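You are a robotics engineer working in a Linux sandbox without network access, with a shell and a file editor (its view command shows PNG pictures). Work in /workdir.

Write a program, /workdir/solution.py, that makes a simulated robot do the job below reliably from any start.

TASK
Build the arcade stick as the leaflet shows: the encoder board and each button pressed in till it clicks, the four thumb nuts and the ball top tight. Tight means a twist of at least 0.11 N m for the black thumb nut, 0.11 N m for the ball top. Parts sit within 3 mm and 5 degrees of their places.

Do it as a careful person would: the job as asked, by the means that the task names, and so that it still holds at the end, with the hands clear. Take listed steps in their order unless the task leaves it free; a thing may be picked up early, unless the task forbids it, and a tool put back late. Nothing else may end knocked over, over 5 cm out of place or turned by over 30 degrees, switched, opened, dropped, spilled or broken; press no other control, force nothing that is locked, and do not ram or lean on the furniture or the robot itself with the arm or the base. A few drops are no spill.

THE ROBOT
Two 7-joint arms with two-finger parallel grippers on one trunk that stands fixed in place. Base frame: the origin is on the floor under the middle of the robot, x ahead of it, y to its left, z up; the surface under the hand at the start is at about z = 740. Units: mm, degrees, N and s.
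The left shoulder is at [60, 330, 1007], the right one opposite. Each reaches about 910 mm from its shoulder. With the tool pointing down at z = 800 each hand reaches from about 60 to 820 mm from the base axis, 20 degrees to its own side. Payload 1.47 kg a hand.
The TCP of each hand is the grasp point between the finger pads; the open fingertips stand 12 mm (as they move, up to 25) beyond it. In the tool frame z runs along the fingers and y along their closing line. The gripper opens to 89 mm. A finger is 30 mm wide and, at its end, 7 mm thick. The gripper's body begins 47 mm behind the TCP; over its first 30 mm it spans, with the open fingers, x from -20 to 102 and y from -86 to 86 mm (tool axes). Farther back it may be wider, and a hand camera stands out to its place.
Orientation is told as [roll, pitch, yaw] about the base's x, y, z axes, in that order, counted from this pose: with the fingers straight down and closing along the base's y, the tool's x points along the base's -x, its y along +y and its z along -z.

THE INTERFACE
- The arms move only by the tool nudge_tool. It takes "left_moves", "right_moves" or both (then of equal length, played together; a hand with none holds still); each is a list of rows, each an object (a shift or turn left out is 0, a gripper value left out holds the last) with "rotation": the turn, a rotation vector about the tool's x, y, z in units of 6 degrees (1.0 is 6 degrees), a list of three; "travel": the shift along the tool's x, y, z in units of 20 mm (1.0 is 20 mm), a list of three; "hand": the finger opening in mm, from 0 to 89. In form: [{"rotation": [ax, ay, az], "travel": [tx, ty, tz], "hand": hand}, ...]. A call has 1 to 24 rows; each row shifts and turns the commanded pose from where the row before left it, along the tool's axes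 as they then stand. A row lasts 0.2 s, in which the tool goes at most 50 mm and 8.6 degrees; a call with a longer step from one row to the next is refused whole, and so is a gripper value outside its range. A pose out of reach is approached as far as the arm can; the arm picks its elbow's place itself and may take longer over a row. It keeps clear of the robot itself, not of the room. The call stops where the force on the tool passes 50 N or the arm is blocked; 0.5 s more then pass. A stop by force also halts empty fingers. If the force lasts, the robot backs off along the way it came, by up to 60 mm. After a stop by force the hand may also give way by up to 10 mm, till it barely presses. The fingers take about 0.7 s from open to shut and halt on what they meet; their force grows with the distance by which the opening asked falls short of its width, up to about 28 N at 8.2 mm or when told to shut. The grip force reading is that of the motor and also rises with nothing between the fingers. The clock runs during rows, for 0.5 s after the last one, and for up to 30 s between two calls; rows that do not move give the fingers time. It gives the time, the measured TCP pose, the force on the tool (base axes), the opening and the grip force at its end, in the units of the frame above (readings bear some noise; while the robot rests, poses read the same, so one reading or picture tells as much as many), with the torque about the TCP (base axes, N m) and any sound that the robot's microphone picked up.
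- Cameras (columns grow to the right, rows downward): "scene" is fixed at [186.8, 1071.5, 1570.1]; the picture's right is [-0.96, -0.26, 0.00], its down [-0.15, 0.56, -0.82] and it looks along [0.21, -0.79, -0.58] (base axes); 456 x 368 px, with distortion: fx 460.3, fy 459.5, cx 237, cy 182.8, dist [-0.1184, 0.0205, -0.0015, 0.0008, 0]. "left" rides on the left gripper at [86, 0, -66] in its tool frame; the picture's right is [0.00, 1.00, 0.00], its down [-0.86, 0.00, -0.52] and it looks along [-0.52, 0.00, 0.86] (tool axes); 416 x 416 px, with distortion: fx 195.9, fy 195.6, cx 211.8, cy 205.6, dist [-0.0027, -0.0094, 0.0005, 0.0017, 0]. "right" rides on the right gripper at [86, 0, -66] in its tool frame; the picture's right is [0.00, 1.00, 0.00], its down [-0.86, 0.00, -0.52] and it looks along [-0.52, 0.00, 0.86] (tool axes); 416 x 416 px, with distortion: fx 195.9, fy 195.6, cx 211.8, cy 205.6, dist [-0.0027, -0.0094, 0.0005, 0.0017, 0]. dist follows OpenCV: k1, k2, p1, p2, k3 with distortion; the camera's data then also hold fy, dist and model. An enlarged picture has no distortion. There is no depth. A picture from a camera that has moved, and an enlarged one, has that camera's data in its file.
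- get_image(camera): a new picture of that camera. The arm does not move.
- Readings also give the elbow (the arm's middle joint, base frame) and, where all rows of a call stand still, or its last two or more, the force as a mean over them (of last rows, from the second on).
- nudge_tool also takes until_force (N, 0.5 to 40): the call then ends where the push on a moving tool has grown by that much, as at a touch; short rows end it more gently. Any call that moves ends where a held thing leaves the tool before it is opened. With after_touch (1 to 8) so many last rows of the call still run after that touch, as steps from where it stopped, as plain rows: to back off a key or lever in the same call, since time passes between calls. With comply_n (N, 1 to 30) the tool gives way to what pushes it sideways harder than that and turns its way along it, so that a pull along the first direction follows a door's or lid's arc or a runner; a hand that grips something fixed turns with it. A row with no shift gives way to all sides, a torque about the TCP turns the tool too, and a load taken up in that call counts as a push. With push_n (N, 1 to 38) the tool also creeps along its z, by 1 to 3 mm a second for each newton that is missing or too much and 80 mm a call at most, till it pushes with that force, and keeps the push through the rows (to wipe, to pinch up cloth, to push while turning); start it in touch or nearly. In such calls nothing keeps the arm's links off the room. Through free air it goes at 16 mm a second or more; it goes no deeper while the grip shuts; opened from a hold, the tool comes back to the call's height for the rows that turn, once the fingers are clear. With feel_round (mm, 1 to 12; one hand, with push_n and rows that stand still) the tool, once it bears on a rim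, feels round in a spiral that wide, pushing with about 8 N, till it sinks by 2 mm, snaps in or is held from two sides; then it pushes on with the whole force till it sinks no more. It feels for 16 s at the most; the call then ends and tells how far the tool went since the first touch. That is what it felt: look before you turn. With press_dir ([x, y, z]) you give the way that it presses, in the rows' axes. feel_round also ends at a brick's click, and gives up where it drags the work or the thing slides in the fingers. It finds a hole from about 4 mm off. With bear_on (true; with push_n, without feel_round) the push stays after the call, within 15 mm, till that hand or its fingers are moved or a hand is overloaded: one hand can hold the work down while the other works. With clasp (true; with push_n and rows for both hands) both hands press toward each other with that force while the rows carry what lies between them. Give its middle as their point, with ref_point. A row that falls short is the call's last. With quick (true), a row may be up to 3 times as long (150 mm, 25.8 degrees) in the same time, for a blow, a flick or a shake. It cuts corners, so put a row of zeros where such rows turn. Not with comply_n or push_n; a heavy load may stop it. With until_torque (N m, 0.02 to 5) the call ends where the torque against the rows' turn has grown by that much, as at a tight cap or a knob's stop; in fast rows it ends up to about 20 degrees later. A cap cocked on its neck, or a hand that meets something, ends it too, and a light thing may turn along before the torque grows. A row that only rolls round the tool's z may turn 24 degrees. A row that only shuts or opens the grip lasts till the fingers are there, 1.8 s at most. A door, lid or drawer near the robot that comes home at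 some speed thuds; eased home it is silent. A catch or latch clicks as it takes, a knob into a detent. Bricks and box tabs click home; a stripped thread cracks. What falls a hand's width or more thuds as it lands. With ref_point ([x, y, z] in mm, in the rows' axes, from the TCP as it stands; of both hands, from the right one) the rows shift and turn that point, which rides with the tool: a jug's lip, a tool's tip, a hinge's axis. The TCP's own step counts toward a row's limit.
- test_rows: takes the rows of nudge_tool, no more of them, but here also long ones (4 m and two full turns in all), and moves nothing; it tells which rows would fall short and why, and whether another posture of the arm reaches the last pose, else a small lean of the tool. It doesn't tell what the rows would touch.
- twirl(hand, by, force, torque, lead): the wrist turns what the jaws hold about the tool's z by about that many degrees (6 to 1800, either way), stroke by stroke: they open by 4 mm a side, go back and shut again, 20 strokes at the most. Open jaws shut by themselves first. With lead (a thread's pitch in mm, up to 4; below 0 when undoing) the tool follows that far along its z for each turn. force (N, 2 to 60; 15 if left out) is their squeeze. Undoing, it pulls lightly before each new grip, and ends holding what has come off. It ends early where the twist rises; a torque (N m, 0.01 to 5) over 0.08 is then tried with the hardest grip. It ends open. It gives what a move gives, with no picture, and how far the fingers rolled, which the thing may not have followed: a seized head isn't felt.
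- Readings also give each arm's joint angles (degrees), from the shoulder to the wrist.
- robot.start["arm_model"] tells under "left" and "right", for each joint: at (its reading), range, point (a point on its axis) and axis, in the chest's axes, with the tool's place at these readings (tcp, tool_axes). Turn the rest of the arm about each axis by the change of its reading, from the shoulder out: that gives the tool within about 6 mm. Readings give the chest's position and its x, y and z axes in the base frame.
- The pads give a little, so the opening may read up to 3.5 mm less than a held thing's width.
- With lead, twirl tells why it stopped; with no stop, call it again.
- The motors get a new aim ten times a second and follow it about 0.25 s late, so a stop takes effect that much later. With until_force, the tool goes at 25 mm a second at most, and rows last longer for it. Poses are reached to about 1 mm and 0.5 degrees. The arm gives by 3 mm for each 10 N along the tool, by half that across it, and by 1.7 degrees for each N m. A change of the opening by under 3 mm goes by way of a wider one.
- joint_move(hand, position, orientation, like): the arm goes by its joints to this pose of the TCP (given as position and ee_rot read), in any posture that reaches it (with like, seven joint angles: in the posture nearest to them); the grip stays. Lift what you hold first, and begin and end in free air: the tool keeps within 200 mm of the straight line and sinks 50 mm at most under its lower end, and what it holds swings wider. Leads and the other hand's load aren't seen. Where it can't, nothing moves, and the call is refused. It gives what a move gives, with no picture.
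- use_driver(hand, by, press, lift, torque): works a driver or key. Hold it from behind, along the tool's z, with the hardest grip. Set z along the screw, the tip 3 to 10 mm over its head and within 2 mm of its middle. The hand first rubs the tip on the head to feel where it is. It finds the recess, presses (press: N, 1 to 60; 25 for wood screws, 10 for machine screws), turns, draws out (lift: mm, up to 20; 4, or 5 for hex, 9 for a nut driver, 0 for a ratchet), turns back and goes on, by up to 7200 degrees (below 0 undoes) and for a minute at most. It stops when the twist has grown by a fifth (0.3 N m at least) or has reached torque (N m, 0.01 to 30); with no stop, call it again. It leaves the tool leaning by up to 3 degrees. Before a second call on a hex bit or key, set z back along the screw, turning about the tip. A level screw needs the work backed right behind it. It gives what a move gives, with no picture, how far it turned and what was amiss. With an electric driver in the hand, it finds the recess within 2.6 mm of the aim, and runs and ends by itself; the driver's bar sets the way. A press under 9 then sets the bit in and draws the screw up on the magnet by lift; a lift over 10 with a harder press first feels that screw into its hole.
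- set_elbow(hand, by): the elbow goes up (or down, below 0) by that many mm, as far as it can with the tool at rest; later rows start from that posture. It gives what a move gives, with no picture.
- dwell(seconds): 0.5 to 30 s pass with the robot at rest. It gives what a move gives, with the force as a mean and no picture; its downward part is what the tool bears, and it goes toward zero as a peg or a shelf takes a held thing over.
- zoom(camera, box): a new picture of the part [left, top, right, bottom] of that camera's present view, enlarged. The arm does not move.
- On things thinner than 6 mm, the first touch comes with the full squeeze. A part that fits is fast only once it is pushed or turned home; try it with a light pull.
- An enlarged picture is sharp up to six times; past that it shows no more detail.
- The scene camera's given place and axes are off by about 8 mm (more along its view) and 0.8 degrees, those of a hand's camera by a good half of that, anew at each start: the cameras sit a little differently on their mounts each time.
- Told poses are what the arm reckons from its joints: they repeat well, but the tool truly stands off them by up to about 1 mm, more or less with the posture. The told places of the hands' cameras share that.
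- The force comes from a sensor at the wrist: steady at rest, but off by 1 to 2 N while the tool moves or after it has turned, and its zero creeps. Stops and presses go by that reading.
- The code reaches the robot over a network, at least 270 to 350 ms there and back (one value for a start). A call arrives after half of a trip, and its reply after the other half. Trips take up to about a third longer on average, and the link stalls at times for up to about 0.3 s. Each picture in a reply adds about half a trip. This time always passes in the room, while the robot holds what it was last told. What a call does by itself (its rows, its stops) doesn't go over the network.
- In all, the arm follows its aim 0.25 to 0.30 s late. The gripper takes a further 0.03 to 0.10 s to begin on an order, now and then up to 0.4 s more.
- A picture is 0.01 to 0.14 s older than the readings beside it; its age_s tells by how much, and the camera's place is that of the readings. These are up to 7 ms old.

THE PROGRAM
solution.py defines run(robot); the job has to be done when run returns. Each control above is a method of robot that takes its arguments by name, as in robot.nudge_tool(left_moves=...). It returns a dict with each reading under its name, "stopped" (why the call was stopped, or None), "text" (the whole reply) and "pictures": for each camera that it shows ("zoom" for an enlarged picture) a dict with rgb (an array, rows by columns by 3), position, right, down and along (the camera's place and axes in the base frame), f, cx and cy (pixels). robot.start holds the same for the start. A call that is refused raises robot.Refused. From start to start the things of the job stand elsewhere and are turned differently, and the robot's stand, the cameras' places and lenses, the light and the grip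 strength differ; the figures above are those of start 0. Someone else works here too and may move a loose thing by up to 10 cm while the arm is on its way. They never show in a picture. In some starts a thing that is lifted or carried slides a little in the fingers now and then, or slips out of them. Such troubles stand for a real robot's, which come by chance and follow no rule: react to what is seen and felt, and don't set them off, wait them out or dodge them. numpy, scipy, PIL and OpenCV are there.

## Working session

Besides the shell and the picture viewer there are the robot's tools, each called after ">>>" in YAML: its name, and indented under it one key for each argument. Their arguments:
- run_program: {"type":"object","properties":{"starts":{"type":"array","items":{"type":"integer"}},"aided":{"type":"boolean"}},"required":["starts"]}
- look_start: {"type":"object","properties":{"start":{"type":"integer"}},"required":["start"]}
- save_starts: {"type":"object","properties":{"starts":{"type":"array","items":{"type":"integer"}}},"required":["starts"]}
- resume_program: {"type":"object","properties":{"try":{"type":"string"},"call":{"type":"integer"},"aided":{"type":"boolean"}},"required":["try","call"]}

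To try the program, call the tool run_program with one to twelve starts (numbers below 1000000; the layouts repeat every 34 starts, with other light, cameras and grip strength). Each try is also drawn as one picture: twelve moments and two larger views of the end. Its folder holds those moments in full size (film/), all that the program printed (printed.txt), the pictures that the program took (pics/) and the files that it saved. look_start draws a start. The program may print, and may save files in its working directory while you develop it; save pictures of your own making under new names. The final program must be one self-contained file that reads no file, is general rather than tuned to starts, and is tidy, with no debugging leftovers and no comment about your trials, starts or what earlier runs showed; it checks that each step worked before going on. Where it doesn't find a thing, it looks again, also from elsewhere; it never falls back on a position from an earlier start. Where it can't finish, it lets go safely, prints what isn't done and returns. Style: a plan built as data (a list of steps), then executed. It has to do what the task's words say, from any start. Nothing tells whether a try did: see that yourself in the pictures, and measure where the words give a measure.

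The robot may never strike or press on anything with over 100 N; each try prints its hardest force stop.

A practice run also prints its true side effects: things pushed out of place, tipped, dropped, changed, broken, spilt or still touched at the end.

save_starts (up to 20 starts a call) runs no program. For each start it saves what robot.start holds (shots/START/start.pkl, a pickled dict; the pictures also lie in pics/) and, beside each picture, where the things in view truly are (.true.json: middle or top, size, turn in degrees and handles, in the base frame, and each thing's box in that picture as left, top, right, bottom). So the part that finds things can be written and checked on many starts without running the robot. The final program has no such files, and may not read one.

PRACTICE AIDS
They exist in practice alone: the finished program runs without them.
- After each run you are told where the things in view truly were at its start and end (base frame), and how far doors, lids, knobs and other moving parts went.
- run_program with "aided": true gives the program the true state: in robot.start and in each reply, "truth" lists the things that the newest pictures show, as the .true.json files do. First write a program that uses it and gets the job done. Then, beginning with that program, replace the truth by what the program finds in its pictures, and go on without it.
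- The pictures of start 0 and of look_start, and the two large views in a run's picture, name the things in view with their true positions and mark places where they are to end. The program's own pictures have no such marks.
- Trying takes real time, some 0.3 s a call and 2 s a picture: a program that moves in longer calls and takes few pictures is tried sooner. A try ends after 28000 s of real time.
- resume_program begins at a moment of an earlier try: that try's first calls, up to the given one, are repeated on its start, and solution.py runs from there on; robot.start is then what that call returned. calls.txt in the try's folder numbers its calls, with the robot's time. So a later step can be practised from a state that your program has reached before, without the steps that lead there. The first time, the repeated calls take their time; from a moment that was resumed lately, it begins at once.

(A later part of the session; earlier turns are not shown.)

```bash
cd /workdir && wc -l my/ev[12].txt; cat my/ev[12].txt | awk '$9>=0.3 && $9<0.56' | head -120
```

```text
  134 my/ev1.txt
  129 my/ev2.txt
  263 total
11 353 black shaft -239 190 -59 t90 0.33 so0.26 so0.61 old -
11 358 black thumb -230 29 -59 t180 0.51 so0.73 so0.86 old 0.52 nut t180 d0.7
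11 422 gray shaft -6 80 16 t2 0.32 so0.86 so0.63 old -
11 472 gray thumb 264 2 -53 t94 0.30 so0.19 so0.18 old -
11 541 gray shaft 127 -401 -50 t90 0.31 so0.64 so0.60 old -
11 562 white shaft 80 333 -38 t90 0.33 so0.89 so0.74 old -
11 568 gray thumb 41 415 -58 t90 0.31 so0.40 so0.68 old 0.31
11 608 black thumb -111 328 -30 t90 0.30 so0.54 so0.60 old -
11 660 black thumb -111 309 -25 t90 0.31 so0.49 so0.60 old -
11 708 black thumb 19 -60 -1 t17 0.30 so0.76 so0.85 old 0.30
11 739 gray shaft 111 -340 -36 t90 0.36 so0.59 so0.43 old 0.36
11 787 black thumb 55 29 -1 t88 0.31 so0.75 so0.96 old -
11 799 white thumb -186 9 -48 t180 0.38 so0.40 so0.38 old -
11 811 white shaft -188 -25 -44 t1 0.30 so0.49 so0.49 old -
11 821 black thumb -243 9 -43 t90 0.34 so0.43 so0.44 old 0.32
11 837 black thumb 20 -61 -3 t90 0.32 so0.75 so0.85 old 0.33
11 843 black thumb -111 304 -33 t90 0.30 so0.52 so0.55 old -
11 867 red thumb 272 -35 -27 t93 0.39 so0.18 so0.57 old -
11 918 gray thumb 104 415 -58 t90 0.33 so0.48 so0.65 old 0.31
11 922 gray thumb -11 415 -61 t92 0.30 so0.44 so0.48 old -
11 940 gray shaft 282 178 -54 t90 0.31 so0.65 so0.91 old -
11 950 gray thumb 87 415 -47 t90 0.33 so0.59 so0.63 old -
11 998 gray small 286 192 -31 t91 0.33 so0.66 so0.64 old -
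11 1016 black thumb -111 283 -27 t90 0.31 so0.46 so0.56 old -
11 1028 black thumb -111 337 -47 t90 0.31 so0.74 so0.66 old 0.31
11 1034 gray thumb -187 240 -58 t90 0.33 so0.15 so0.28 old -
11 1042 red thumb 272 -36 -27 t93 0.36 so0.15 so0.51 old -
11 1058 white shaft -4 80 18 t6 0.30 so0.95 so0.62 old -
11 1066 blue thumb 4 -25 -7 t54 0.30 so0.76 so0.81 old -
28 850 gray thumb 308 69 -38 t90 0.30 so0.24 so0.70 old -
28 885 gray shaft 96 -342 -45 t90 0.32 so0.43 so0.42 old -
28 892 green thumb -35 -98 11 t54 0.34 so0.85 so0.73 old -
28 937 red small 322 218 -53 t82 0.31 so0.68 so0.50 old 0.34
28 943 white thumb 60 64 10 t0 0.35 so0.86 so0.78 old -
28 962 gray shaft 110 -341 -40 t90 0.32 so0.51 so0.45 old 0.31
28 967 gray thumb 263 -82 -57 t88 0.30 so0.63 so0.43 old -
28 983 gray thumb 263 -78 -55 t88 0.32 so0.64 so0.44 old -
28 987 gray shaft 301 81 -64 t88 0.34 so0.57 so0.58 old -
28 1003 gray thumb -65 416 -29 t87 0.30 so0.67 so0.80 old -
28 1015 gray small 7 425 -10 t96 0.33 so0.72 so0.82 old -
28 1027 gray small -119 422 -53 t82 0.31 so0.74 so0.63 old -
28 1047 gray small 101 425 -17 t83 0.31 so0.67 so0.81 old -
28 1063 gray small -51 422 -53 t82 0.31 so0.77 so0.71 old 0.32
28 1067 gray small 74 427 -6 t97 0.32 so0.78 so0.74 old -
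28 1077 gray small 324 214 -53 t82 0.30 so0.79 so0.66 old -
28 1123 gray shaft -102 424 -59 t94 0.33 so0.89 so0.86 old 0.32
28 1135 blue thumb 276 -41 -58 t90 0.32 so0.35 so0.50 old 0.35
28 1151 green thumb 275 -90 -59 t0 0.30 so0.86 so0.44 old -
28 1184 gray shaft 110 -341 -40 t89 0.33 so0.50 so0.45 old 0.31
28 1199 gray shaft 111 -342 -48 t90 0.37 so0.47 so0.46 old 0.36
28 1205 gray shaft 137 -323 -48 t90 0.33 so0.61 so0.52 old 0.33
28 1209 gray small 131 -341 -43 t91 0.35 so0.51 so0.65 old 0.36
28 1213 gray shaft 151 -217 -59 t90 0.30 so0.36 so0.43 old -
28 1219 gray shaft 111 -320 -36 t90 0.35 so0.47 so0.36 old -
28 1256 white thumb 60 29 11 t54 0.39 so0.97 so0.90 old -
28 1300 gray shaft 43 416 -48 t90 0.31 so0.49 so0.63 old 0.31
28 1320 gray shaft 66 416 -48 t90 0.31 so0.32 so0.37 old 0.30
28 1332 gray thumb 130 400 -37 t89 0.32 so0.65 so0.37 old -
28 1404 red shaft 296 -64 -50 t0 0.40 so0.37 so0.64 old -
28 1408 gray shaft 274 -84 -50 t90 0.30 so0.61 so0.57 old -
28 1425 gray shaft 110 -342 -40 t94 0.36 so0.51 so0.44 old 0.31
28 1459 gray shaft 96 -342 -45 t90 0.31 so0.47 so0.44 old -
28 1463 gray thumb -1 -402 -58 t90 0.30 so0.11 so0.19 old 0.30
28 1513 gray shaft 110 -341 -40 t90 0.31 so0.51 so0.44 old 0.31
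28 1528 gray shaft 110 -341 -40 t90 0.36 so0.56 so0.34 old 0.30
28 1538 gray thumb 150 -384 -47 t90 0.31 so0.36 so0.54 old
```

```bash
cd /workdir; ls; ls /tmp/bash_jobs.1000/78363e2ef1ea; cat /tmp/bash_jobs.1000/78363e2ef1ea/rc; ps aux | grep python | head; wc src/*
```

```text
__pycache__
build.sh
dbg.py
dev.py
ds.py
e.py
ev.py
f.sh
fake.py
g.sh
lg.sh
mont.py
my
pics
runs
shots
sim.py
sims.sh
solution.py
src
src_v019
src_v024
start0
sub.py
t.py
v.py
vw.py
x1.py
x2.py
x_ball.py
x_clasp.py
x_data.py
x_flip.py
x_hand.py
x_rest.py
x_self.py
xbase.py
xlib.py
pid
stderr
stdout
waiter
agent     7549  0.0  0.0   4320  2620 ?        S    04:17   0:00 grep python
   13    46   372 src/00_head.py
   22   229  1338 src/05_kit.py
  130   507  4058 src/10_geom.py
   20    80   663 src/12_block.py
  114   981  6995 src/15_kinds.py
   92   506  3967 src/20_view.py
   66   377  3096 src/25_find.py
  227  1511 11682 src/30_know.py
  233  1178 10486 src/40_arm.py
  208  1443 11406 src/45_room.py
  141   937  7098 src/50_grasp.py
  220  1472 12457 src/60_finder.py
  213  1296 11350 src/65_handler.py
  240  1307 11528 src/70_builder.py
   94   379  3484 src/80_plan.py
 2033 12249 99980 totalcat: /tmp/bash_jobs.1000/78363e2ef1ea/rc: No such file or directory
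```

```bash
cd /workdir; cat src/00_head* src/05_kit* src/10_geom* src/12_block* src/15_kinds*
```

```text
"""Builds the arcade stick kit with the two-armed robot."""
import contextlib
import copy
import itertools
import re
from dataclasses import dataclass, field, replace
from functools import cache, cached_property

import cv2
import numpy as np
from scipy.ndimage import maximum_filter1d
from scipy.optimize import least_squares
from scipy.spatial.transform import Rotation

# ---------------------------------------------------------------- the kit (mm)
# The case's frame lies in the middle of its rim, with y toward the lever's end.

CASE_HALF = (85.0, 130.0)
FLOOR, MAT, TABLE, DECK = -51.0, -55.0, -66.0, 3.0     # levels in the case's frame; the deck is the fitted panel
SHAFT = (-4, 78)
STUDS = ((-73, 118), (73, -118), (-73, -118), (73, 118))
LARGE_HOLES = {"blue": ((-39, 14), (0, 14)), "red": ((-25, -23), (14, -23)),
               "yellow": ((-25, -60), (14, -60)), "green": ((-31, -97), (8, -97))}
SMALL_HOLES = ((62, 62), (62, 28))
BUTTON_DEPTH = 17.4     # how far a button sinks into its hole before it is pressed

# The kit's work mat and what stands on it and round it, in the frame of the case as it is set out.
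MAT_EXTENT = ((-194, 144), (-408, 408))
TABLE_EXTENT = ((-242, 320), (-520, 440))
LEAFLET_SPAN, TRAY_EDGE, BASKET_EDGE = (-200, 300), -468, 435
CORNER = (-705, -682)       # where the shelves behind the robot meet the wall on its right
STANDS = ([((-149, -145), (y - 2, y + 2), MAT + 8) for y in (149, 101, 53, 5)]
          + [((-151, -143), (-52, -44), MAT + 12), ((-112, -106), (-348, -342), MAT + 12),
             ((89, 118), (-359, -302), MAT + 12), ((-159, -135), (-122, -98), MAT + 12),
             ((71, 87), (222, 358), MAT + 22), ((-137, -121), (222, 358), MAT + 22)])

# ---------------------------------------------------------------- geometry

X, Y, Z = np.eye(3)
TOOL_DOWN = np.diag([-1.0, 1.0, -1.0])


def vec(*values):
    return np.array(values, float)


def norm(v):
    return np.sqrt(np.einsum("...i,...i", v, v))


def unit(v):
    return v / np.maximum(norm(v), 1e-9)[..., None]


def turn(rotvec):
    """Rotation matrix of a rotation vector in degrees."""
    return cv2.Rodrigues(np.radians(np.asarray(rotvec, float)))[0]


def turn_of(matrix):
    return Rotation.from_matrix(matrix).as_rotvec(degrees=True)


def angle(a, b):
    return np.degrees(np.arccos(np.clip(unit(a) @ unit(b), -1, 1)))


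def swing(a, b, most=180):
    """The least rotation that takes the direction a to b, or that many degrees toward it."""
    axis = np.cross(a, b)
    if norm(axis) < 1e-6:
        axis = np.cross(a, Y if abs(unit(a)[1]) < 0.9 else X)
    return turn(unit(axis) * min(most, angle(a, b)))


def heading(v):
    return np.degrees(np.arctan2(v[1], v[0]))


def roll_pitch_yaw(matrix):
    yaw = heading(matrix[:, 0])
    rest = turn(Z * -yaw) @ matrix
    return [float(value) for value in (heading([rest[1, 1], -rest[1, 2]]), heading([rest[0, 0], -rest[2, 0]]), yaw)]


def wrap(degrees, period=360):
    return (degrees + period / 2) % period - period / 2


def down(yaw, lean=0.0):
    """Tool axes with the fingers down; a lean above 0 lifts the camera's side."""
    return turn(Z * yaw) @ TOOL_DOWN @ turn(Y * lean)


@dataclass(eq=False)
class Pose:
    p: np.ndarray
    R: np.ndarray = field(default_factory=lambda: np.eye(3))

    def __call__(self, points):
        return np.asarray(points, float) @ self.R.T + self.p

    def __matmul__(self, other):
        return Pose(self(other.p), self.R @ other.R)

    def __add__(self, shift):
        return Pose(self.p + shift, self.R)

    @property
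    def inv(self):
        return Pose(-self.R.T @ self.p, self.R.T)

    @property
    def axis(self):
        return self.R[:, 2]

    @property
    def yaw(self):
        return wrap(heading(self.R[:, 1]) - 90)

    def turn_to(self, other):
        return norm(turn_of(other.R @ self.R.T))

    def varied(self, change):
        """Shifted by change[:3] and turned about its own origin by change[3:]."""
        return Pose(self.p + change[:3], turn(change[3:]) @ self.R)

    def turned(self, rotation, pivot):
        return Pose(pivot + rotation @ (self.p - pivot), rotation @ self.R)


def between(start, end, step, turn_step, least=1):
    """Evenly spaced poses after start, up to end."""
    change = np.r_[end.p - start.p, turn_of(end.R @ start.R.T)]
    count = int(np.ceil(max(1, least, norm(change[:3]) / step, norm(change[3:]) / turn_step)))
    return [start.varied(change * k / count) for k in range(1, count + 1)]


def circle(x, y, z, radius, bright, count=40):
    """Edge samples (point, tangent, polarity); bright is 1 outside, -1 inside, 0 either."""
    a = np.arange(count) * 2 * np.pi / count
    c, s, one = np.cos(a), np.sin(a), np.ones(count)
    return np.column_stack([x + radius * c, y + radius * s, z * one, -s, c, 0 * one, bright * one])


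def line(start, end, count):
    """Edge samples of a straight edge of either polarity."""
    shares = (np.arange(count)[:, None] + 0.5) / max(count, 1)
    return np.column_stack([start + (end - start) * shares, np.tile(unit(end - start), (count, 1)), 0 * shares])


def corners(half_x, half_y, z=0.0):
    return vec([half_x, half_y, z], [-half_x, half_y, z], [-half_x, -half_y, z], [half_x, -half_y, z])


def rectangle(x, y, z, half_x, half_y, bright, count=20, trim=2.0):
    """Edge samples of a level rectangle, as for a circle, without its corners."""
    ends = corners(half_x, half_y) + [x, y, z]
    return np.array([[*(a + unit(b - a) * s), *unit(b - a), bright]
                     for a, b in zip(ends, np.roll(ends, -1, 0))
                     for s in np.linspace(trim, norm(b - a) - trim, count)])


def placed(edges, pose):
    return np.column_stack([pose(edges[:, :3]), edges[:, 3:6] @ pose.R.T, edges[:, 6:]])


@dataclass(eq=False)
class Block:
    """An obstacle that stands on the table: a rounded box up to the height of its pose."""
    pose: Pose
    half: tuple = (0.0, 0.0)
    radius: float = 0.0

    @property
    def top(self):
        return self.pose.p[2]

    def aside(self, points):
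        beyond = np.abs((points - self.pose.p) @ self.pose.R[:, :2]) - self.half
        return norm(np.maximum(beyond, 0)) + np.minimum(beyond.max(-1), 0) - self.radius

    def distance(self, points):
        aside, above = self.aside(points), points[..., 2] - self.top
        return np.where((aside > 0) & (above > 0), np.hypot(aside, above), np.maximum(aside, above))


# ---------------------------------------------------------------- the parts

@dataclass(eq=False)
class Kind:
    """A part's shape about its middle, with the case's axes as it is fitted."""
    name: str
    size: tuple
    marks: np.ndarray       # edge samples, beside the outline of a round part
    profile: tuple = ()     # (radius, z) of a round part, from its foot up
    tilts: tuple = (0,)     # how it may lie, turned about its y
    symmetry: int = 0       # the turn after which it looks the same, if it is not round
    grip_z: tuple = ()      # the best and the highest place for the fingertips
    waist: float = 1.0      # where the fingertips of two hands meet when it is handed over
    leans: bool = False     # it rests at any slant
    colours: tuple = ()     # what its colour may be taken for
    side_marks: tuple = ()  # edge samples of its side, for when it has fallen over

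    def width(self, end):
        """Its width between fingers that hold its top (end 1) or its foot (end -1)."""
        return max((2 * radius for radius, z in self.profile if (z - self.waist) * end > 0), default=self.size[0])

    @cached_property
    def hull(self):
        if self.profile:
            return np.vstack([circle(0, 0, z, radius, 0, 24)[:, :3] for radius, z in self.profile])
        return np.vstack([corners(self.size[0] / 2, self.size[1] / 2, s * self.size[2] / 2) for s in (-1, 1)])

    @cached_property
    def rests(self):
        """The poses in which it can rest on a level at height 0."""
        poses = []
        for tilt in self.tilts:
            for yaw in range(0, 360 if 45 < tilt < 135 else self.symmetry or 1, 4 if self.symmetry else 15):
                axes = turn(Z * yaw) @ turn(Y * tilt)
                poses.append(Pose(-Z * (self.hull @ axes[2]).min(), axes))
        return poses

    def edges(self, view, pose):
        """Its edge samples that the view can see, in its own frame."""
        if not self.profile:
            return np.vstack(self.side_marks) if self.side_marks and pose.axis[2] < 0.7 else self.marks
        eye = pose.inv(view.pose.p)
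        return placed(self.outline(round(angle(eye, Z)), 1.2 ** round(np.log(norm(eye)) / np.log(1.2))),
                      Pose(np.zeros(3), turn(Z * heading(eye))))

    @cache
    def outline(self, slant, distance):
        """The edge samples of a round part, as seen from that many degrees off its axis toward x."""
        eye = turn(Y * slant) @ Z * distance
        if self is BALL:
            radius = self.size[0] / 2
            return placed(circle(0, 0, 0, radius / np.sqrt(1 - (radius / norm(eye)) ** 2), 0, 60),
                          Pose(np.zeros(3), swing(Z, eye)))
        outline = [circle(0, 0, z, radius, 0, 36) for radius, z in self.profile]
        for (r0, z0), (r1, z1) in zip(self.profile, self.profile[1:]):
            cosine = (r0 + (r1 - r0) * (eye[2] - z0) / max(z1 - z0, 1e-3)) / max(norm(eye[:2]), 1e-3)
            for side in (-1, 1) if abs(cosine) < 1 else ():
                out = turn(Z * (heading(eye) + side * np.degrees(np.arccos(cosine))))[:, 0]
                outline.append(line(out * r0 + Z * z0, out * r1 + Z * z1, int(12 * (z1 - z0) / self.size[0])))
        outline = np.vstack(outline)
        return np.vstack([outline[self.in_the_open(outline, eye, 1)], self.marks[self.in_the_open(self.marks, eye, -0.03)]])

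    def in_the_open(self, edges, eye, until):
        """Whether the sight line to each sample misses the body, up to until times its size beyond it."""
        steps = np.linspace(-1, until, 70)[:, None, None] * max(self.size)
        points = edges[:, :3] + unit(edges[:, :3] - eye) * steps
        radii, heights = np.transpose(self.profile)
        return (norm(points[..., :2]) > np.interp(points[..., 2], heights, radii, 0, 0) - 0.15).all(0)


def rings(*circles):
    return np.vstack([circle(0, 0, z, radius, 0, count) for radius, z, count in circles])


def button(name, radius, colours):
    profile = ((radius - 2.6, -13), (radius - 0.2, -8), (radius - 0.2, 5.3), (radius + 1.6, 5.4),
               (radius + 1.6, 8.2), (radius - 2.4, 8.3), (radius - 2.4, 12), (radius - 9, 13))
    return Kind(name, (2 * radius + 3, 2 * radius + 3, 26), rings((radius - 2.2, 9, 32), (radius - 2.6, -13, 32)),
                profile, (0, 82, 180), grip_z=(0.5, 6.1), colours=colours)


LARGE = button("large button", 15, tuple(LARGE_HOLES))
SMALL = button("small button", 12, ("white", "gray"))
NUT = Kind("thumb nut", (16, 16, 14), rings((2.2, 7, 12), (7.3, 7, 16), (2.2, -7, 12), (4.6, -7, 16)),
           ((4.6, -7), (4.6, -2.6), (7.9, -2.5), (7.9, 6.4), (7.3, 7)), (0, 54, 90, 180),
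           grip_z=(-3, 1), waist=1.9, colours=("black", "gray"))
SLEEVE = Kind("shaft sleeve", (14, 14, 33), rings((5, 16.5, 20), (5, -16.5, 20)), ((7, -16.5), (7, 16.5)),
              (0, 90), grip_z=(4, 9), colours=("black", "gray"))
WASHER = Kind("dust washer", (42, 42, 2), rings((7.6, 1, 14)), ((21, -1), (21, 1)), grip_z=(-3.5, -1.6), waist=0)
BALL = Kind("ball top", (34.7, 34.7, 34.7), rings((17.3, 0, 40)),
            tuple((17.3 * np.cos(a), 17.3 * np.sin(a)) for a in np.linspace(-1.5, 1.5, 7)),
            grip_z=(-9, -4), waist=-1, colours=("red",))
LEVER = Kind("lever unit", (52, 52, 48),
             np.vstack([rectangle(0, 0, 24, 26, 26, 0, 16)] + [circle(*c, 2.6, 0, 8) for c in corners(20, 20, 24.5)]),
             tilts=(0, 90), symmetry=90, grip_z=(10, 16),
             side_marks=(*(line(vec(-26, -26, z), vec(-26, 26, z), 10) for z in (-24, -17, 19, 23.5)),
                         *(line(vec(-24, y, -17), vec(-24, y, 19), 10) for y in (-24, 24)),
                         *(line(vec(0, y, 30), vec(0, y, 56), 8) for y in (-4.5, 4.5)),
                         placed(rectangle(-8.7, 0, 26, 5.7, 14, 0, 5, 1), Pose(np.zeros(3), turn(Y * -90)))))
BOARD = Kind("encoder board", (44, 88, 17),
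             np.vstack([rectangle(0, 0, -0.8, 7, 7, 0, 6, 1)]
                       + [line(vec(-13, y, -1.8), vec(13, y, -1.8), 8) for y in (-44, 44)]
                       + [line(vec(x, -38, 8.5), vec(x, 38, 8.5), 16) for x in (-22, -15, 15, 22)]
                       + [line(vec(x - 3.5, y, 8.5), vec(x + 3.5, y, 8.5), 4) for x, y, _ in corners(18.5, 38)]),
             tilts=(0, -14, 14), symmetry=180, grip_z=(-0.5, 4), leans=True)
OUTLINE = Kind("case", (170, 260, 0), rectangle(0, 0, 0, *CASE_HALF, 0, 40, 12), symmetry=180)
LEVER_SEAT = Kind("lever's seat", (60, 60, 0), rectangle(*SHAFT, -33, 30, 30, 0), symmetry=360)
PANEL = Kind("button panel", (170, 260, 3),
             np.vstack([rectangle(0, 0, 1.5, *CASE_HALF, 0, 20, 12), circle(*SHAFT, 1.5, 11.7, 0, 20)]
                       + [circle(*hole, 1.5, 15, 0, 12) for holes in LARGE_HOLES.values() for hole in holes]
                       + [circle(*hole, 1.5, 12, 0, 20) for hole in SMALL_HOLES]), symmetry=360)
SINGLE_LEVELS = {PANEL: (MAT + 22, MAT + 4), LEVER: (MAT, TABLE), BOARD: (MAT + 3,), WASHER: (MAT + 12.5, MAT - 4, DECK)}
```

```bash
cd /workdir; cat src/20_view* src/25_find* src/30_know*
```

```text
# ---------------------------------------------------------------- pictures

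CAMERA = Pose(vec(86.4, 0, -66), vec([0, -0.8559, -0.5171], [1, 0, 0], [0, -0.5171, 0.8559]))


def sample(image, uv):
    """Image values at pixel places of any shape (..., 2)."""
    flat = uv.reshape(-1, uv.shape[-2], 2).astype(np.float32)
    out = cv2.remap(image, flat, None, cv2.INTER_LINEAR, borderMode=cv2.BORDER_REPLICATE)
    return out.reshape(uv.shape[:-1] + image.shape[2:])


class View:
    """An undistorted picture with its camera's pose."""

    def __init__(self, picture, tool, mount):
        self.rgb = cv2.GaussianBlur(np.asarray(picture["rgb"], np.float32), (0, 0), 0.7)
        self.gray = self.rgb.mean(axis=2)
        self.size = vec(*self.gray.shape[::-1])
        self.told_f, self.centre = picture["f"], vec(picture["cx"], picture["cy"])
        self.tool = tool
        self.set_mount(mount)

    def set_mount(self, mount):
        self.pose = self.tool @ CAMERA.varied(mount[:6])
        self.f = self.told_f * (1 + mount[6] / 100)

    def project(self, points):
        local = (points - self.pose.p) @ self.pose.R
        return local[..., :2] / np.maximum(local[..., 2:], 1.0) * self.f + self.centre

    def ray(self, uv):
        xy = (np.asarray(uv, float) - self.centre) / self.f
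        return unit(np.concatenate([xy, np.ones_like(xy[..., :1])], -1) @ self.pose.R.T)

    def on_level(self, uv, z):
        ray = self.ray(uv)
        return self.pose.p + ray * (z - self.pose.p[2]) / ray[..., 2:]

    def scale(self, point):
        """Pixels to a mm at that point."""
        return self.f / max((point - self.pose.p) @ self.pose.axis, 1.0)

    def inside(self, uv, margin=2):
        return ((uv > margin) & (uv < self.size - 1 - margin)).all(-1)

    def trace(self, edges):
        """Where edge samples lie in the picture, and their normals there."""
        uv = self.project(edges[:, :3])
        along = unit(self.project(edges[:, :3] + 0.1 * edges[:, 3:6]) - uv)
        return uv, np.column_stack([-along[:, 1], along[:, 0]])

    @cached_property
    def tones(self):
        """The picture with its shadows brightened."""
        return 16 * np.sqrt(self.rgb + 4)

    @cached_property
    def grain(self):
        return edge_grain(self.tones)


def doubled(normal):
    """A direction with its angle doubled, so that it equals its opposite."""
    return np.stack([normal[..., 0] ** 2 - normal[..., 1] ** 2, 2 * normal[..., 0] * normal[..., 1]], -1)


def edge_grain(image):
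    """The doubled direction of the edges at each pixel, nearly of length 1 where they stand out of the noise."""
    slope = np.stack(np.gradient(image, axis=(1, 0)), -1)
    strength = cv2.GaussianBlur((slope ** 2).sum((2, 3)), (0, 0), 0.8)
    return cv2.GaussianBlur(doubled(slope).sum(2), (0, 0), 0.8) / (strength + 6 * np.median(strength) + 20)[..., None]


def match_edges(view, edges, reach, image=None, least=2.0):
    """Seeks each edge sample within reach pixels: its place, its normal, and if it is seen.

    In a given gray image the edges' polarity counts; else any change of colour does.
    """
    uv, normal = view.trace(edges)
    steps = np.arange(-round(reach * 2) - 2, round(reach * 2) + 3) / 2
    profile = sample(view.tones if image is None else image, uv[:, None] + normal[:, None] * steps[:, None])
    slope = profile[:, 2:] - profile[:, :-2]
    slope = norm(slope) if image is None else slope * edges[:, 6:7]
    before, here, after, steps = slope[:, :-2], slope[:, 1:-1], slope[:, 2:], steps[2:-2]
    merit = np.where((here >= before) & (here > after), here, 0) * (1 - 0.5 * (steps / (reach + 0.5)) ** 2)
    rows, best = np.arange(len(uv)), merit.argmax(1)
    a, b, c = before[rows, best], here[rows, best], after[rows, best]
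    offset = steps[best] + np.clip(0.25 * (c - a) / np.maximum(2 * b - a - c, 1e-6), -0.5, 0.5)
    return uv + normal * offset[:, None], normal, (merit[rows, best] > least) & view.inside(uv)


# ---------------------------------------------------------------- the case

RIM = rectangle(0, 0, -1, *CASE_HALF, 1, 50, 12)
MAT_TINT = np.float32([-2.5, 1.5, 1.5])


def ground_of(view, z, pitch, border=20):
    """A level grid over what the view shows at height z."""
    ends = view.on_level((corners(1, 1)[:, :2] + 1) * view.size / 2, z)
    low, high = np.maximum(ends.min(0), view.pose.p - 420) - border, np.minimum(ends.max(0), view.pose.p + 420) + border
    return np.dstack(np.meshgrid(np.arange(low[0], high[0], pitch), np.arange(low[1], high[1], pitch), [z], indexing="ij"))


def faces_camera(view, edges, up=Z):
    """Whether the upright wall under each edge sample is turned toward the camera."""
    return ((view.pose.p - edges[:, :3]) * np.cross(edges[:, 3:6], up)).sum(1) > -2


def search_level(view, edges, z, yaws, pitch, image=None):
    """The level pose at height z at which the edge samples match the picture best, and its score."""
    half = int(norm(edges[:, :2]).max() / pitch) + 2
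    grid = ground_of(view, z, pitch, half * pitch)
    uv = view.project(grid)
    if image is None:
        slope = -edge_grain(sample(view.tones, uv)) * [1, -1]
    else:
        slope = np.dstack(np.gradient(cv2.GaussianBlur(sample(image, uv), (0, 0), 1.0)))
        slope /= norm(slope)[..., None] + 3
    slope, best = np.float32(slope * view.inside(uv)[..., None]), (None, -1.0)
    for yaw in yaws:
        turned = placed(edges, Pose(np.zeros(3), turn(Z * yaw)))
        normal = np.cross(turned[:, 3:6], Z)[:, :2]
        kernel = np.zeros((2 * half + 1, 2 * half + 1, 2), np.float32)
        cells = np.round(turned[:, :2] / pitch).astype(int) + half
        np.add.at(kernel, (cells[:, 0], cells[:, 1]), doubled(normal) if image is None else normal * turned[:, 6:7])
        score = cv2.matchTemplate(slope, kernel, cv2.TM_CCORR) / len(edges)
        if score.max() > best[1]:
            row, column = np.unravel_index(score.argmax(), score.shape)
            best = Pose(grid[row + half, column + half], turn(Z * yaw)), score.max()
    return best


def calibrate(views, case):
    """The camera's mount and the case's pose that best explain the rim in all views."""
    def moved(x):
        return case.varied(np.r_[x[7:10], 0, 0, x[10]])

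    def misses(x):
        rim = moved(x)(RIM[:, :3])
        out = [x[:7] * [0.05, 0.05, 0.05, 0.5, 0.5, 0.5, 5]]
        for view, (found, normal, seen) in zip(views, matches):
            view.set_mount(x[:7])
            out.append(((view.project(rim) - found) * normal).sum(1)[seen])
        return np.concatenate(out)

    x = np.zeros(11)
    for reach in (16, 10, 5, 2, 2):
        edges, matches = placed(RIM, moved(x)), []
        for view in views:
            view.set_mount(x[:7])
            found, normal, seen = match_edges(view, edges, reach, view.rgb @ MAT_TINT if reach > 2 else view.gray, 4)
            matches.append((found, normal, seen & ~faces_camera(view, edges)))
        x = least_squares(misses, x, loss="cauchy", f_scale=reach / 3).x
    return x[:7], moved(x), np.mean(np.abs(misses(x)) < 0.7)


# ---------------------------------------------------------------- recognising parts

FREE = np.eye(6)
LEVEL = FREE[[0, 1, 5]]
HUES = {"red": 0, "yellow": 50, "green": 130, "blue": 222}
SURE = 1.0          # the score of a part that has been seen closely
SMALL_PARTS = (LARGE, BALL, SMALL, NUT, SLEEVE)


@dataclass(eq=False)
class Thing:
    kind: Kind
    pose: Pose
    colour: str = ""
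    score: float = 0.0

    @property
    def hull(self):
        return self.pose(self.kind.hull)

    @property
    def foot(self):
        return vec(*self.pose.p[:2], self.hull[:, 2].min())

    @property
    def blocks(self):
        top = Pose(vec(*self.pose.p[:2], self.hull[:, 2].max()), turn(Z * self.pose.yaw))
        if self.kind.profile or self.lies:
            return [Block(top, radius=norm((self.hull - top.p)[:, :2]).max())]
        return [Block(top, vec(*self.kind.size[:2]) / 2)] + [Block(top + Z * 44, radius=5)] * (self.kind is LEVER)

    @property
    def lies(self):
        return abs(self.pose.axis[2]) < 0.5

    def matches(self, kind, colour):
        return self.kind is kind and colour in ("", self.colour)

    def overlaps(self, other):
        return any(a.blocks[0].aside(b.pose.p) < min(b.kind.size[0] / 3, 5) for a, b in ((self, other), (other, self)))


def doubt(thing):
    return -thing.score


def grid_of(*ranges):
    """All combinations of values; a range is 0 or (half its width, its step)."""
    axes = [np.arange(-(r[0] // r[1]), r[0] // r[1] + 1) * r[1] if r else [0.0] for r in ranges]
    return np.stack(np.meshgrid(*axes), -1).reshape(-1, len(ranges))


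def best_change(views, thing, changes):
    """The thing after that one of the changes of its pose with which its edges match the views best."""
    turns = Rotation.from_rotvec(changes[:, 3:], degrees=True).as_matrix() if changes[:, 3:].any() else None
    scores = 0
    for view in views:
        edges = placed(thing.kind.edges(view, thing.pose), thing.pose)
        uv, normal = view.trace(edges)
        if turns is None:
            uv = uv + (view.project(thing.pose.p + changes[:, :3]) - view.project(thing.pose.p))[:, None]
        else:
            uv = view.project((edges[:, :3] - thing.pose.p) @ turns.transpose(0, 2, 1) + thing.pose.p + changes[:, None, :3])
        scores = scores + sample(view.grain, uv).reshape(len(uv), -1) @ doubled(normal).ravel() / len(edges)
    return replace(thing, pose=thing.pose.varied(changes[scores.argmax()]), score=scores.max() / len(views))


def refine(views, thing, freedom, reaches=(1.6, 0.9, 0.6)):
    """Fits the thing's edges to the views along the rows of freedom; the score is the share that is found."""
    pose = thing.pose
    for reach in reaches:
        parts = []
        for view in views:
            edges, scale = placed(thing.kind.edges(view, pose), pose), view.scale(pose.p)
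            found, normal, seen = match_edges(view, edges, max(1.5, reach * scale))
            trust = seen * np.clip(4 * (sample(view.grain, found) * doubled(normal)).sum(1) - 0.5, 0, 1)
            points, normal = edges[:, :3], normal / max(1.0, 0.4 * scale)
            moves = freedom[:, None, :3] + np.cross(np.radians(freedom[:, None, 3:]), points - pose.p)
            uv = view.project(points)
            parts.append((((view.project(points + moves) - uv) * normal).sum(2).T, ((found - uv) * normal).sum(1), trust))
        slopes, misses, trust = map(np.concatenate, zip(*parts))
        x = np.zeros(len(freedom))
        for slack in (3 * reach, 2 * reach, reach, reach):
            weighted = slopes.T * trust / (1 + ((misses - slopes @ x) / slack) ** 2)
            x = np.linalg.solve(weighted @ slopes + 0.02 * np.eye(len(x)), weighted @ misses)
        shares = [np.mean(trust * np.exp(-(misses - slopes @ x) ** 2)) for slopes, misses, trust in parts]
        pose = pose.varied(x @ freedom)
    return replace(thing, pose=pose, score=(np.mean(shares) + np.min(shares)) / 2)


def depth_ways(views, thing):
    """Shifts along the first view's sight line and across both sight lines, and the two ways to lean."""
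    first, second = (unit(thing.pose.p - view.pose.p) for view in views)
    return vec([*first, 0, 0, 0], [*unit(np.cross(first, second)), 0, 0, 0], *FREE[3:5])


def leaning(views, thing):
    """Finds the height and the lean of a thing that roughly fits the first of two views."""
    thing = best_change(views, thing, grid_of((30, 2), 0, (24, 4), (24, 4)) @ depth_ways(views, thing))
    thing = best_change(views, thing, grid_of((3, 1), (3, 1), (3, 1), 0, 0, (3, 1.5)))
    return refine(views, thing, FREE, (2.5, 1.6, 0.9, 0.6))


def resting(views, thing, levels):
    """Finds the height of a thing that fits the first of two views, which may disagree a little sideways."""
    first, second, ways = views[0], copy.copy(views[1]), depth_ways(views, thing)
    moved = best_change([second], thing, grid_of((26, 0.7), (2, 0.25), 0, 0) @ ways)
    slack = ways[1, :3] * ((moved.pose.p - thing.pose.p) @ ways[1, :3])
    second.pose += -slack
    thing = refine([first, second], replace(moved, pose=moved.pose + -slack), FREE[[0, 1, 2, 5]])
    rise = min((level - thing.foot[2] for level in levels), key=abs, default=99)
    if abs(rise) > 2.2:
        return replace(thing, score=0.7 * thing.score)
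    return replace(thing, pose=Pose(first.on_level(first.project(thing.pose.p), thing.pose.p[2] + rise), thing.pose.R))


def recognise(views, kinds, foot, levels=(), reach=10.0):
    """The best guess at what rests near foot. With two views, guesses that rest on one of the levels go first."""
    first, guesses = views[0], []
    step = np.clip(3 / first.scale(foot), 0.8, 1.4)
    shifts = grid_of((reach, step), (reach, step), 0, 0, 0, 0)
    for kind in kinds:
        rough = sorted((best_change([first], Thing(kind, rest + foot), shifts) for rest in kind.rests), key=doubt)
        best_of_tilt = {round(thing.pose.axis[2], 1): thing for thing in reversed(rough)}
        guesses += [refine([first], thing, FREE if kind.leans and len(views) == 1 else LEVEL, (2, 1))
                    for thing in dict.fromkeys([*rough[:3], *best_of_tilt.values()])]
    if len(views) == 2:
        things = [resting(views, thing, levels) for thing in guesses if not thing.kind.leans]
        if all(thing.score < 0.45 for thing in things):
            tilted = [leaning(views, thing) for thing in guesses if thing.kind is not BALL]
            things += [replace(thing, score=thing.score * (1 if thing.kind.leans else 0.75)) for thing in tilted]
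        guesses = [replace(thing, score=thing.score * (thing.foot[2] > min(levels, default=0) - 9)) for thing in things]
    best = min(guesses, key=doubt)
    return replace(best, colour=colour_at(first, best.pose.p, 0.42 * min(best.kind.size[:2])))


def colour_at(view, point, radius):
    """Names the colour round a point by its richest pixels, or its tone by what lies about it."""
    uv, scale = view.project(point), view.scale(point)
    disc = np.vstack([circle(0, 0, 0, radius * share, 0, 16)[:, :2] for share in (0.4, 0.6, 0.8, 1)])
    pixels = sample(view.rgb, uv + disc * scale)
    richness = np.ptp(pixels, axis=1) / (pixels.max(1) + 25)
    if np.percentile(richness, 75) > 0.38:
        hue = cv2.cvtColor(pixels[richness >= np.median(richness)].mean(0)[None, None], cv2.COLOR_RGB2HSV)[0, 0, 0]
        return min(HUES, key=lambda name: abs(wrap(hue - HUES[name])))
    around = np.percentile(sample(view.gray, uv + circle(0, 0, 0, radius + 14, 0)[:, :2] * scale), 70)
    return ("black", "gray", "white")[np.searchsorted([0.7, 1.05], np.median(pixels) / around)]


def blobs(view, z):
    """Places at height z where something small differs from its ground."""
    grid = ground_of(view, z, 2.0)
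    uv = view.project(grid)
    top = np.uint8(np.minimum(sample(view.tones, uv), 255))
    places = []
    for window, spread in ((31, 4.5), (17, 2.0)):
        odd = np.minimum(norm(np.float32(top) - cv2.medianBlur(top, window)) / 30, 1)
        odd = cv2.GaussianBlur(odd, (0, 0), spread) * view.inside(uv, 6)
        for place in grid[(odd >= cv2.dilate(odd, np.ones((9, 9)))) & (odd > 0.22 + 0.012 * (31 - window))]:
            if all(norm(place - other) > 9 for other in places):
                places.append(place)
    return places


def lookalikes(colour):
    return [kind for kind in SMALL_PARTS if colour in kind.colours]


def stands_out(view, thing):
    """How far the thing differs from its ground on all sides, and that ground is plain: 0 to 1."""
    middle, ways = view.project(thing.pose.p), circle(0, 0, 0, 1, 0, 24)[:, :2]
    rim = view.project(thing.hull) - middle
    rim = rim[(rim @ ways.T).argmax(0)]
    inner, outer = sample(view.tones, middle + 0.75 * rim), sample(view.tones, middle + rim + 6 * ways * view.scale(thing.pose.p))
    plain = (norm(outer[:, None] - outer) < 30).mean(1).max()
    return np.minimum(norm(inner - outer) / 14, 1).mean() ** 2 * (1 + plain) / 2


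def small_thing(view, foot):
    """A guess at what a blob of the view is, by its colour and its edges."""
    thing = recognise([view], lookalikes(colour_at(view, foot + Z * 8, 7)), foot, reach=9)
    if thing.kind in (NUT, SLEEVE):
        thing.score *= stands_out(view, thing)
    thing.score *= thing.colour in thing.kind.colours
    return thing


def single_thing(view, kind, level):
    """The best match in the view for a part that there is only one of, with its foot at that height."""
    middle = Pose(vec(*view.pose.p[:2], level + kind.size[2] / 2))
    edges, pitch = kind.edges(view, middle), 4.0 if kind is PANEL else 2.0
    pose, _ = search_level(view, edges, middle.p[2] + np.median(edges[:, 2]), range(0, kind.symmetry or 1, 5), pitch)
    return refine([view], Thing(kind, Pose(vec(*pose.p[:2], middle.p[2]), pose.R)), LEVEL, (2 * pitch, 2, 1))


def in_fingers(view, thing):
    """A held thing as its hand's camera sees it; its distance from the camera is taken on trust."""
    ray, closing = unit(thing.pose.p - view.pose.p), view.tool.R[:, 1]
    ways = vec([*np.cross(closing, ray), 0, 0, 0], [*closing, 0, 0, 0], [*ray, 0, 0, 0], [0, 0, 0, *closing])
    ways[3] *= thing.kind is not BALL
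    unmoved = refine([view], thing, ways)
    moved = best_change([view], thing, grid_of((12, 0.3), 0, (6, 3), 0) @ ways)
    moved = refine([view], best_change([view], moved, grid_of((3, 0.3), 0, (4, 2), (24, 3)) @ ways), ways)
    seen = moved if moved.score > unmoved.score + 0.05 else unmoved
    return replace(seen, pose=seen.pose + ray * ((thing.pose.p - seen.pose.p) @ ray))


def dark_spot(view, ball):
    """The direction from the ball's middle to the spot that looks most like its hole, and how dark that is."""
    ball = refine([view], ball, view.pose.R.T[:2] @ FREE[:3], (2.5, 1.6, 0.9))
    radius, spots = ball.kind.size[0] / 2, grid_of((68, 1.5), (68, 1.5), 0)
    turns = swing(Z, view.pose.p - ball.pose.p) @ Rotation.from_rotvec(spots[norm(spots) < 68], degrees=True).as_matrix()

    def ring(span):
        ways = unit(circle(0, 0, radius, span, 0, 12)[:, :3])
        return sample(view.rgb, view.project(ball.pose.p + radius * ways @ turns.transpose(0, 2, 1))).T
    red, green, _ = ring(4.6)
    darkness = 1 - (ring(1.9)[0].mean(0) + 8) / (np.percentile(np.clip(2 * (red - green), 0, red), 20, axis=0) + 8)
    return turns[darkness.argmax(), :, 2], darkness.max()


def with_hole(views, ball):
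    """The ball with its axis through the hole that one of the views shows; None if they show none."""
    way, darkness = max((dark_spot(view, ball) for view in views), key=lambda spot: spot[1])
    return replace(ball, pose=Pose(ball.pose.p, swing(-Z, way))) if darkness > 0.22 else None
```

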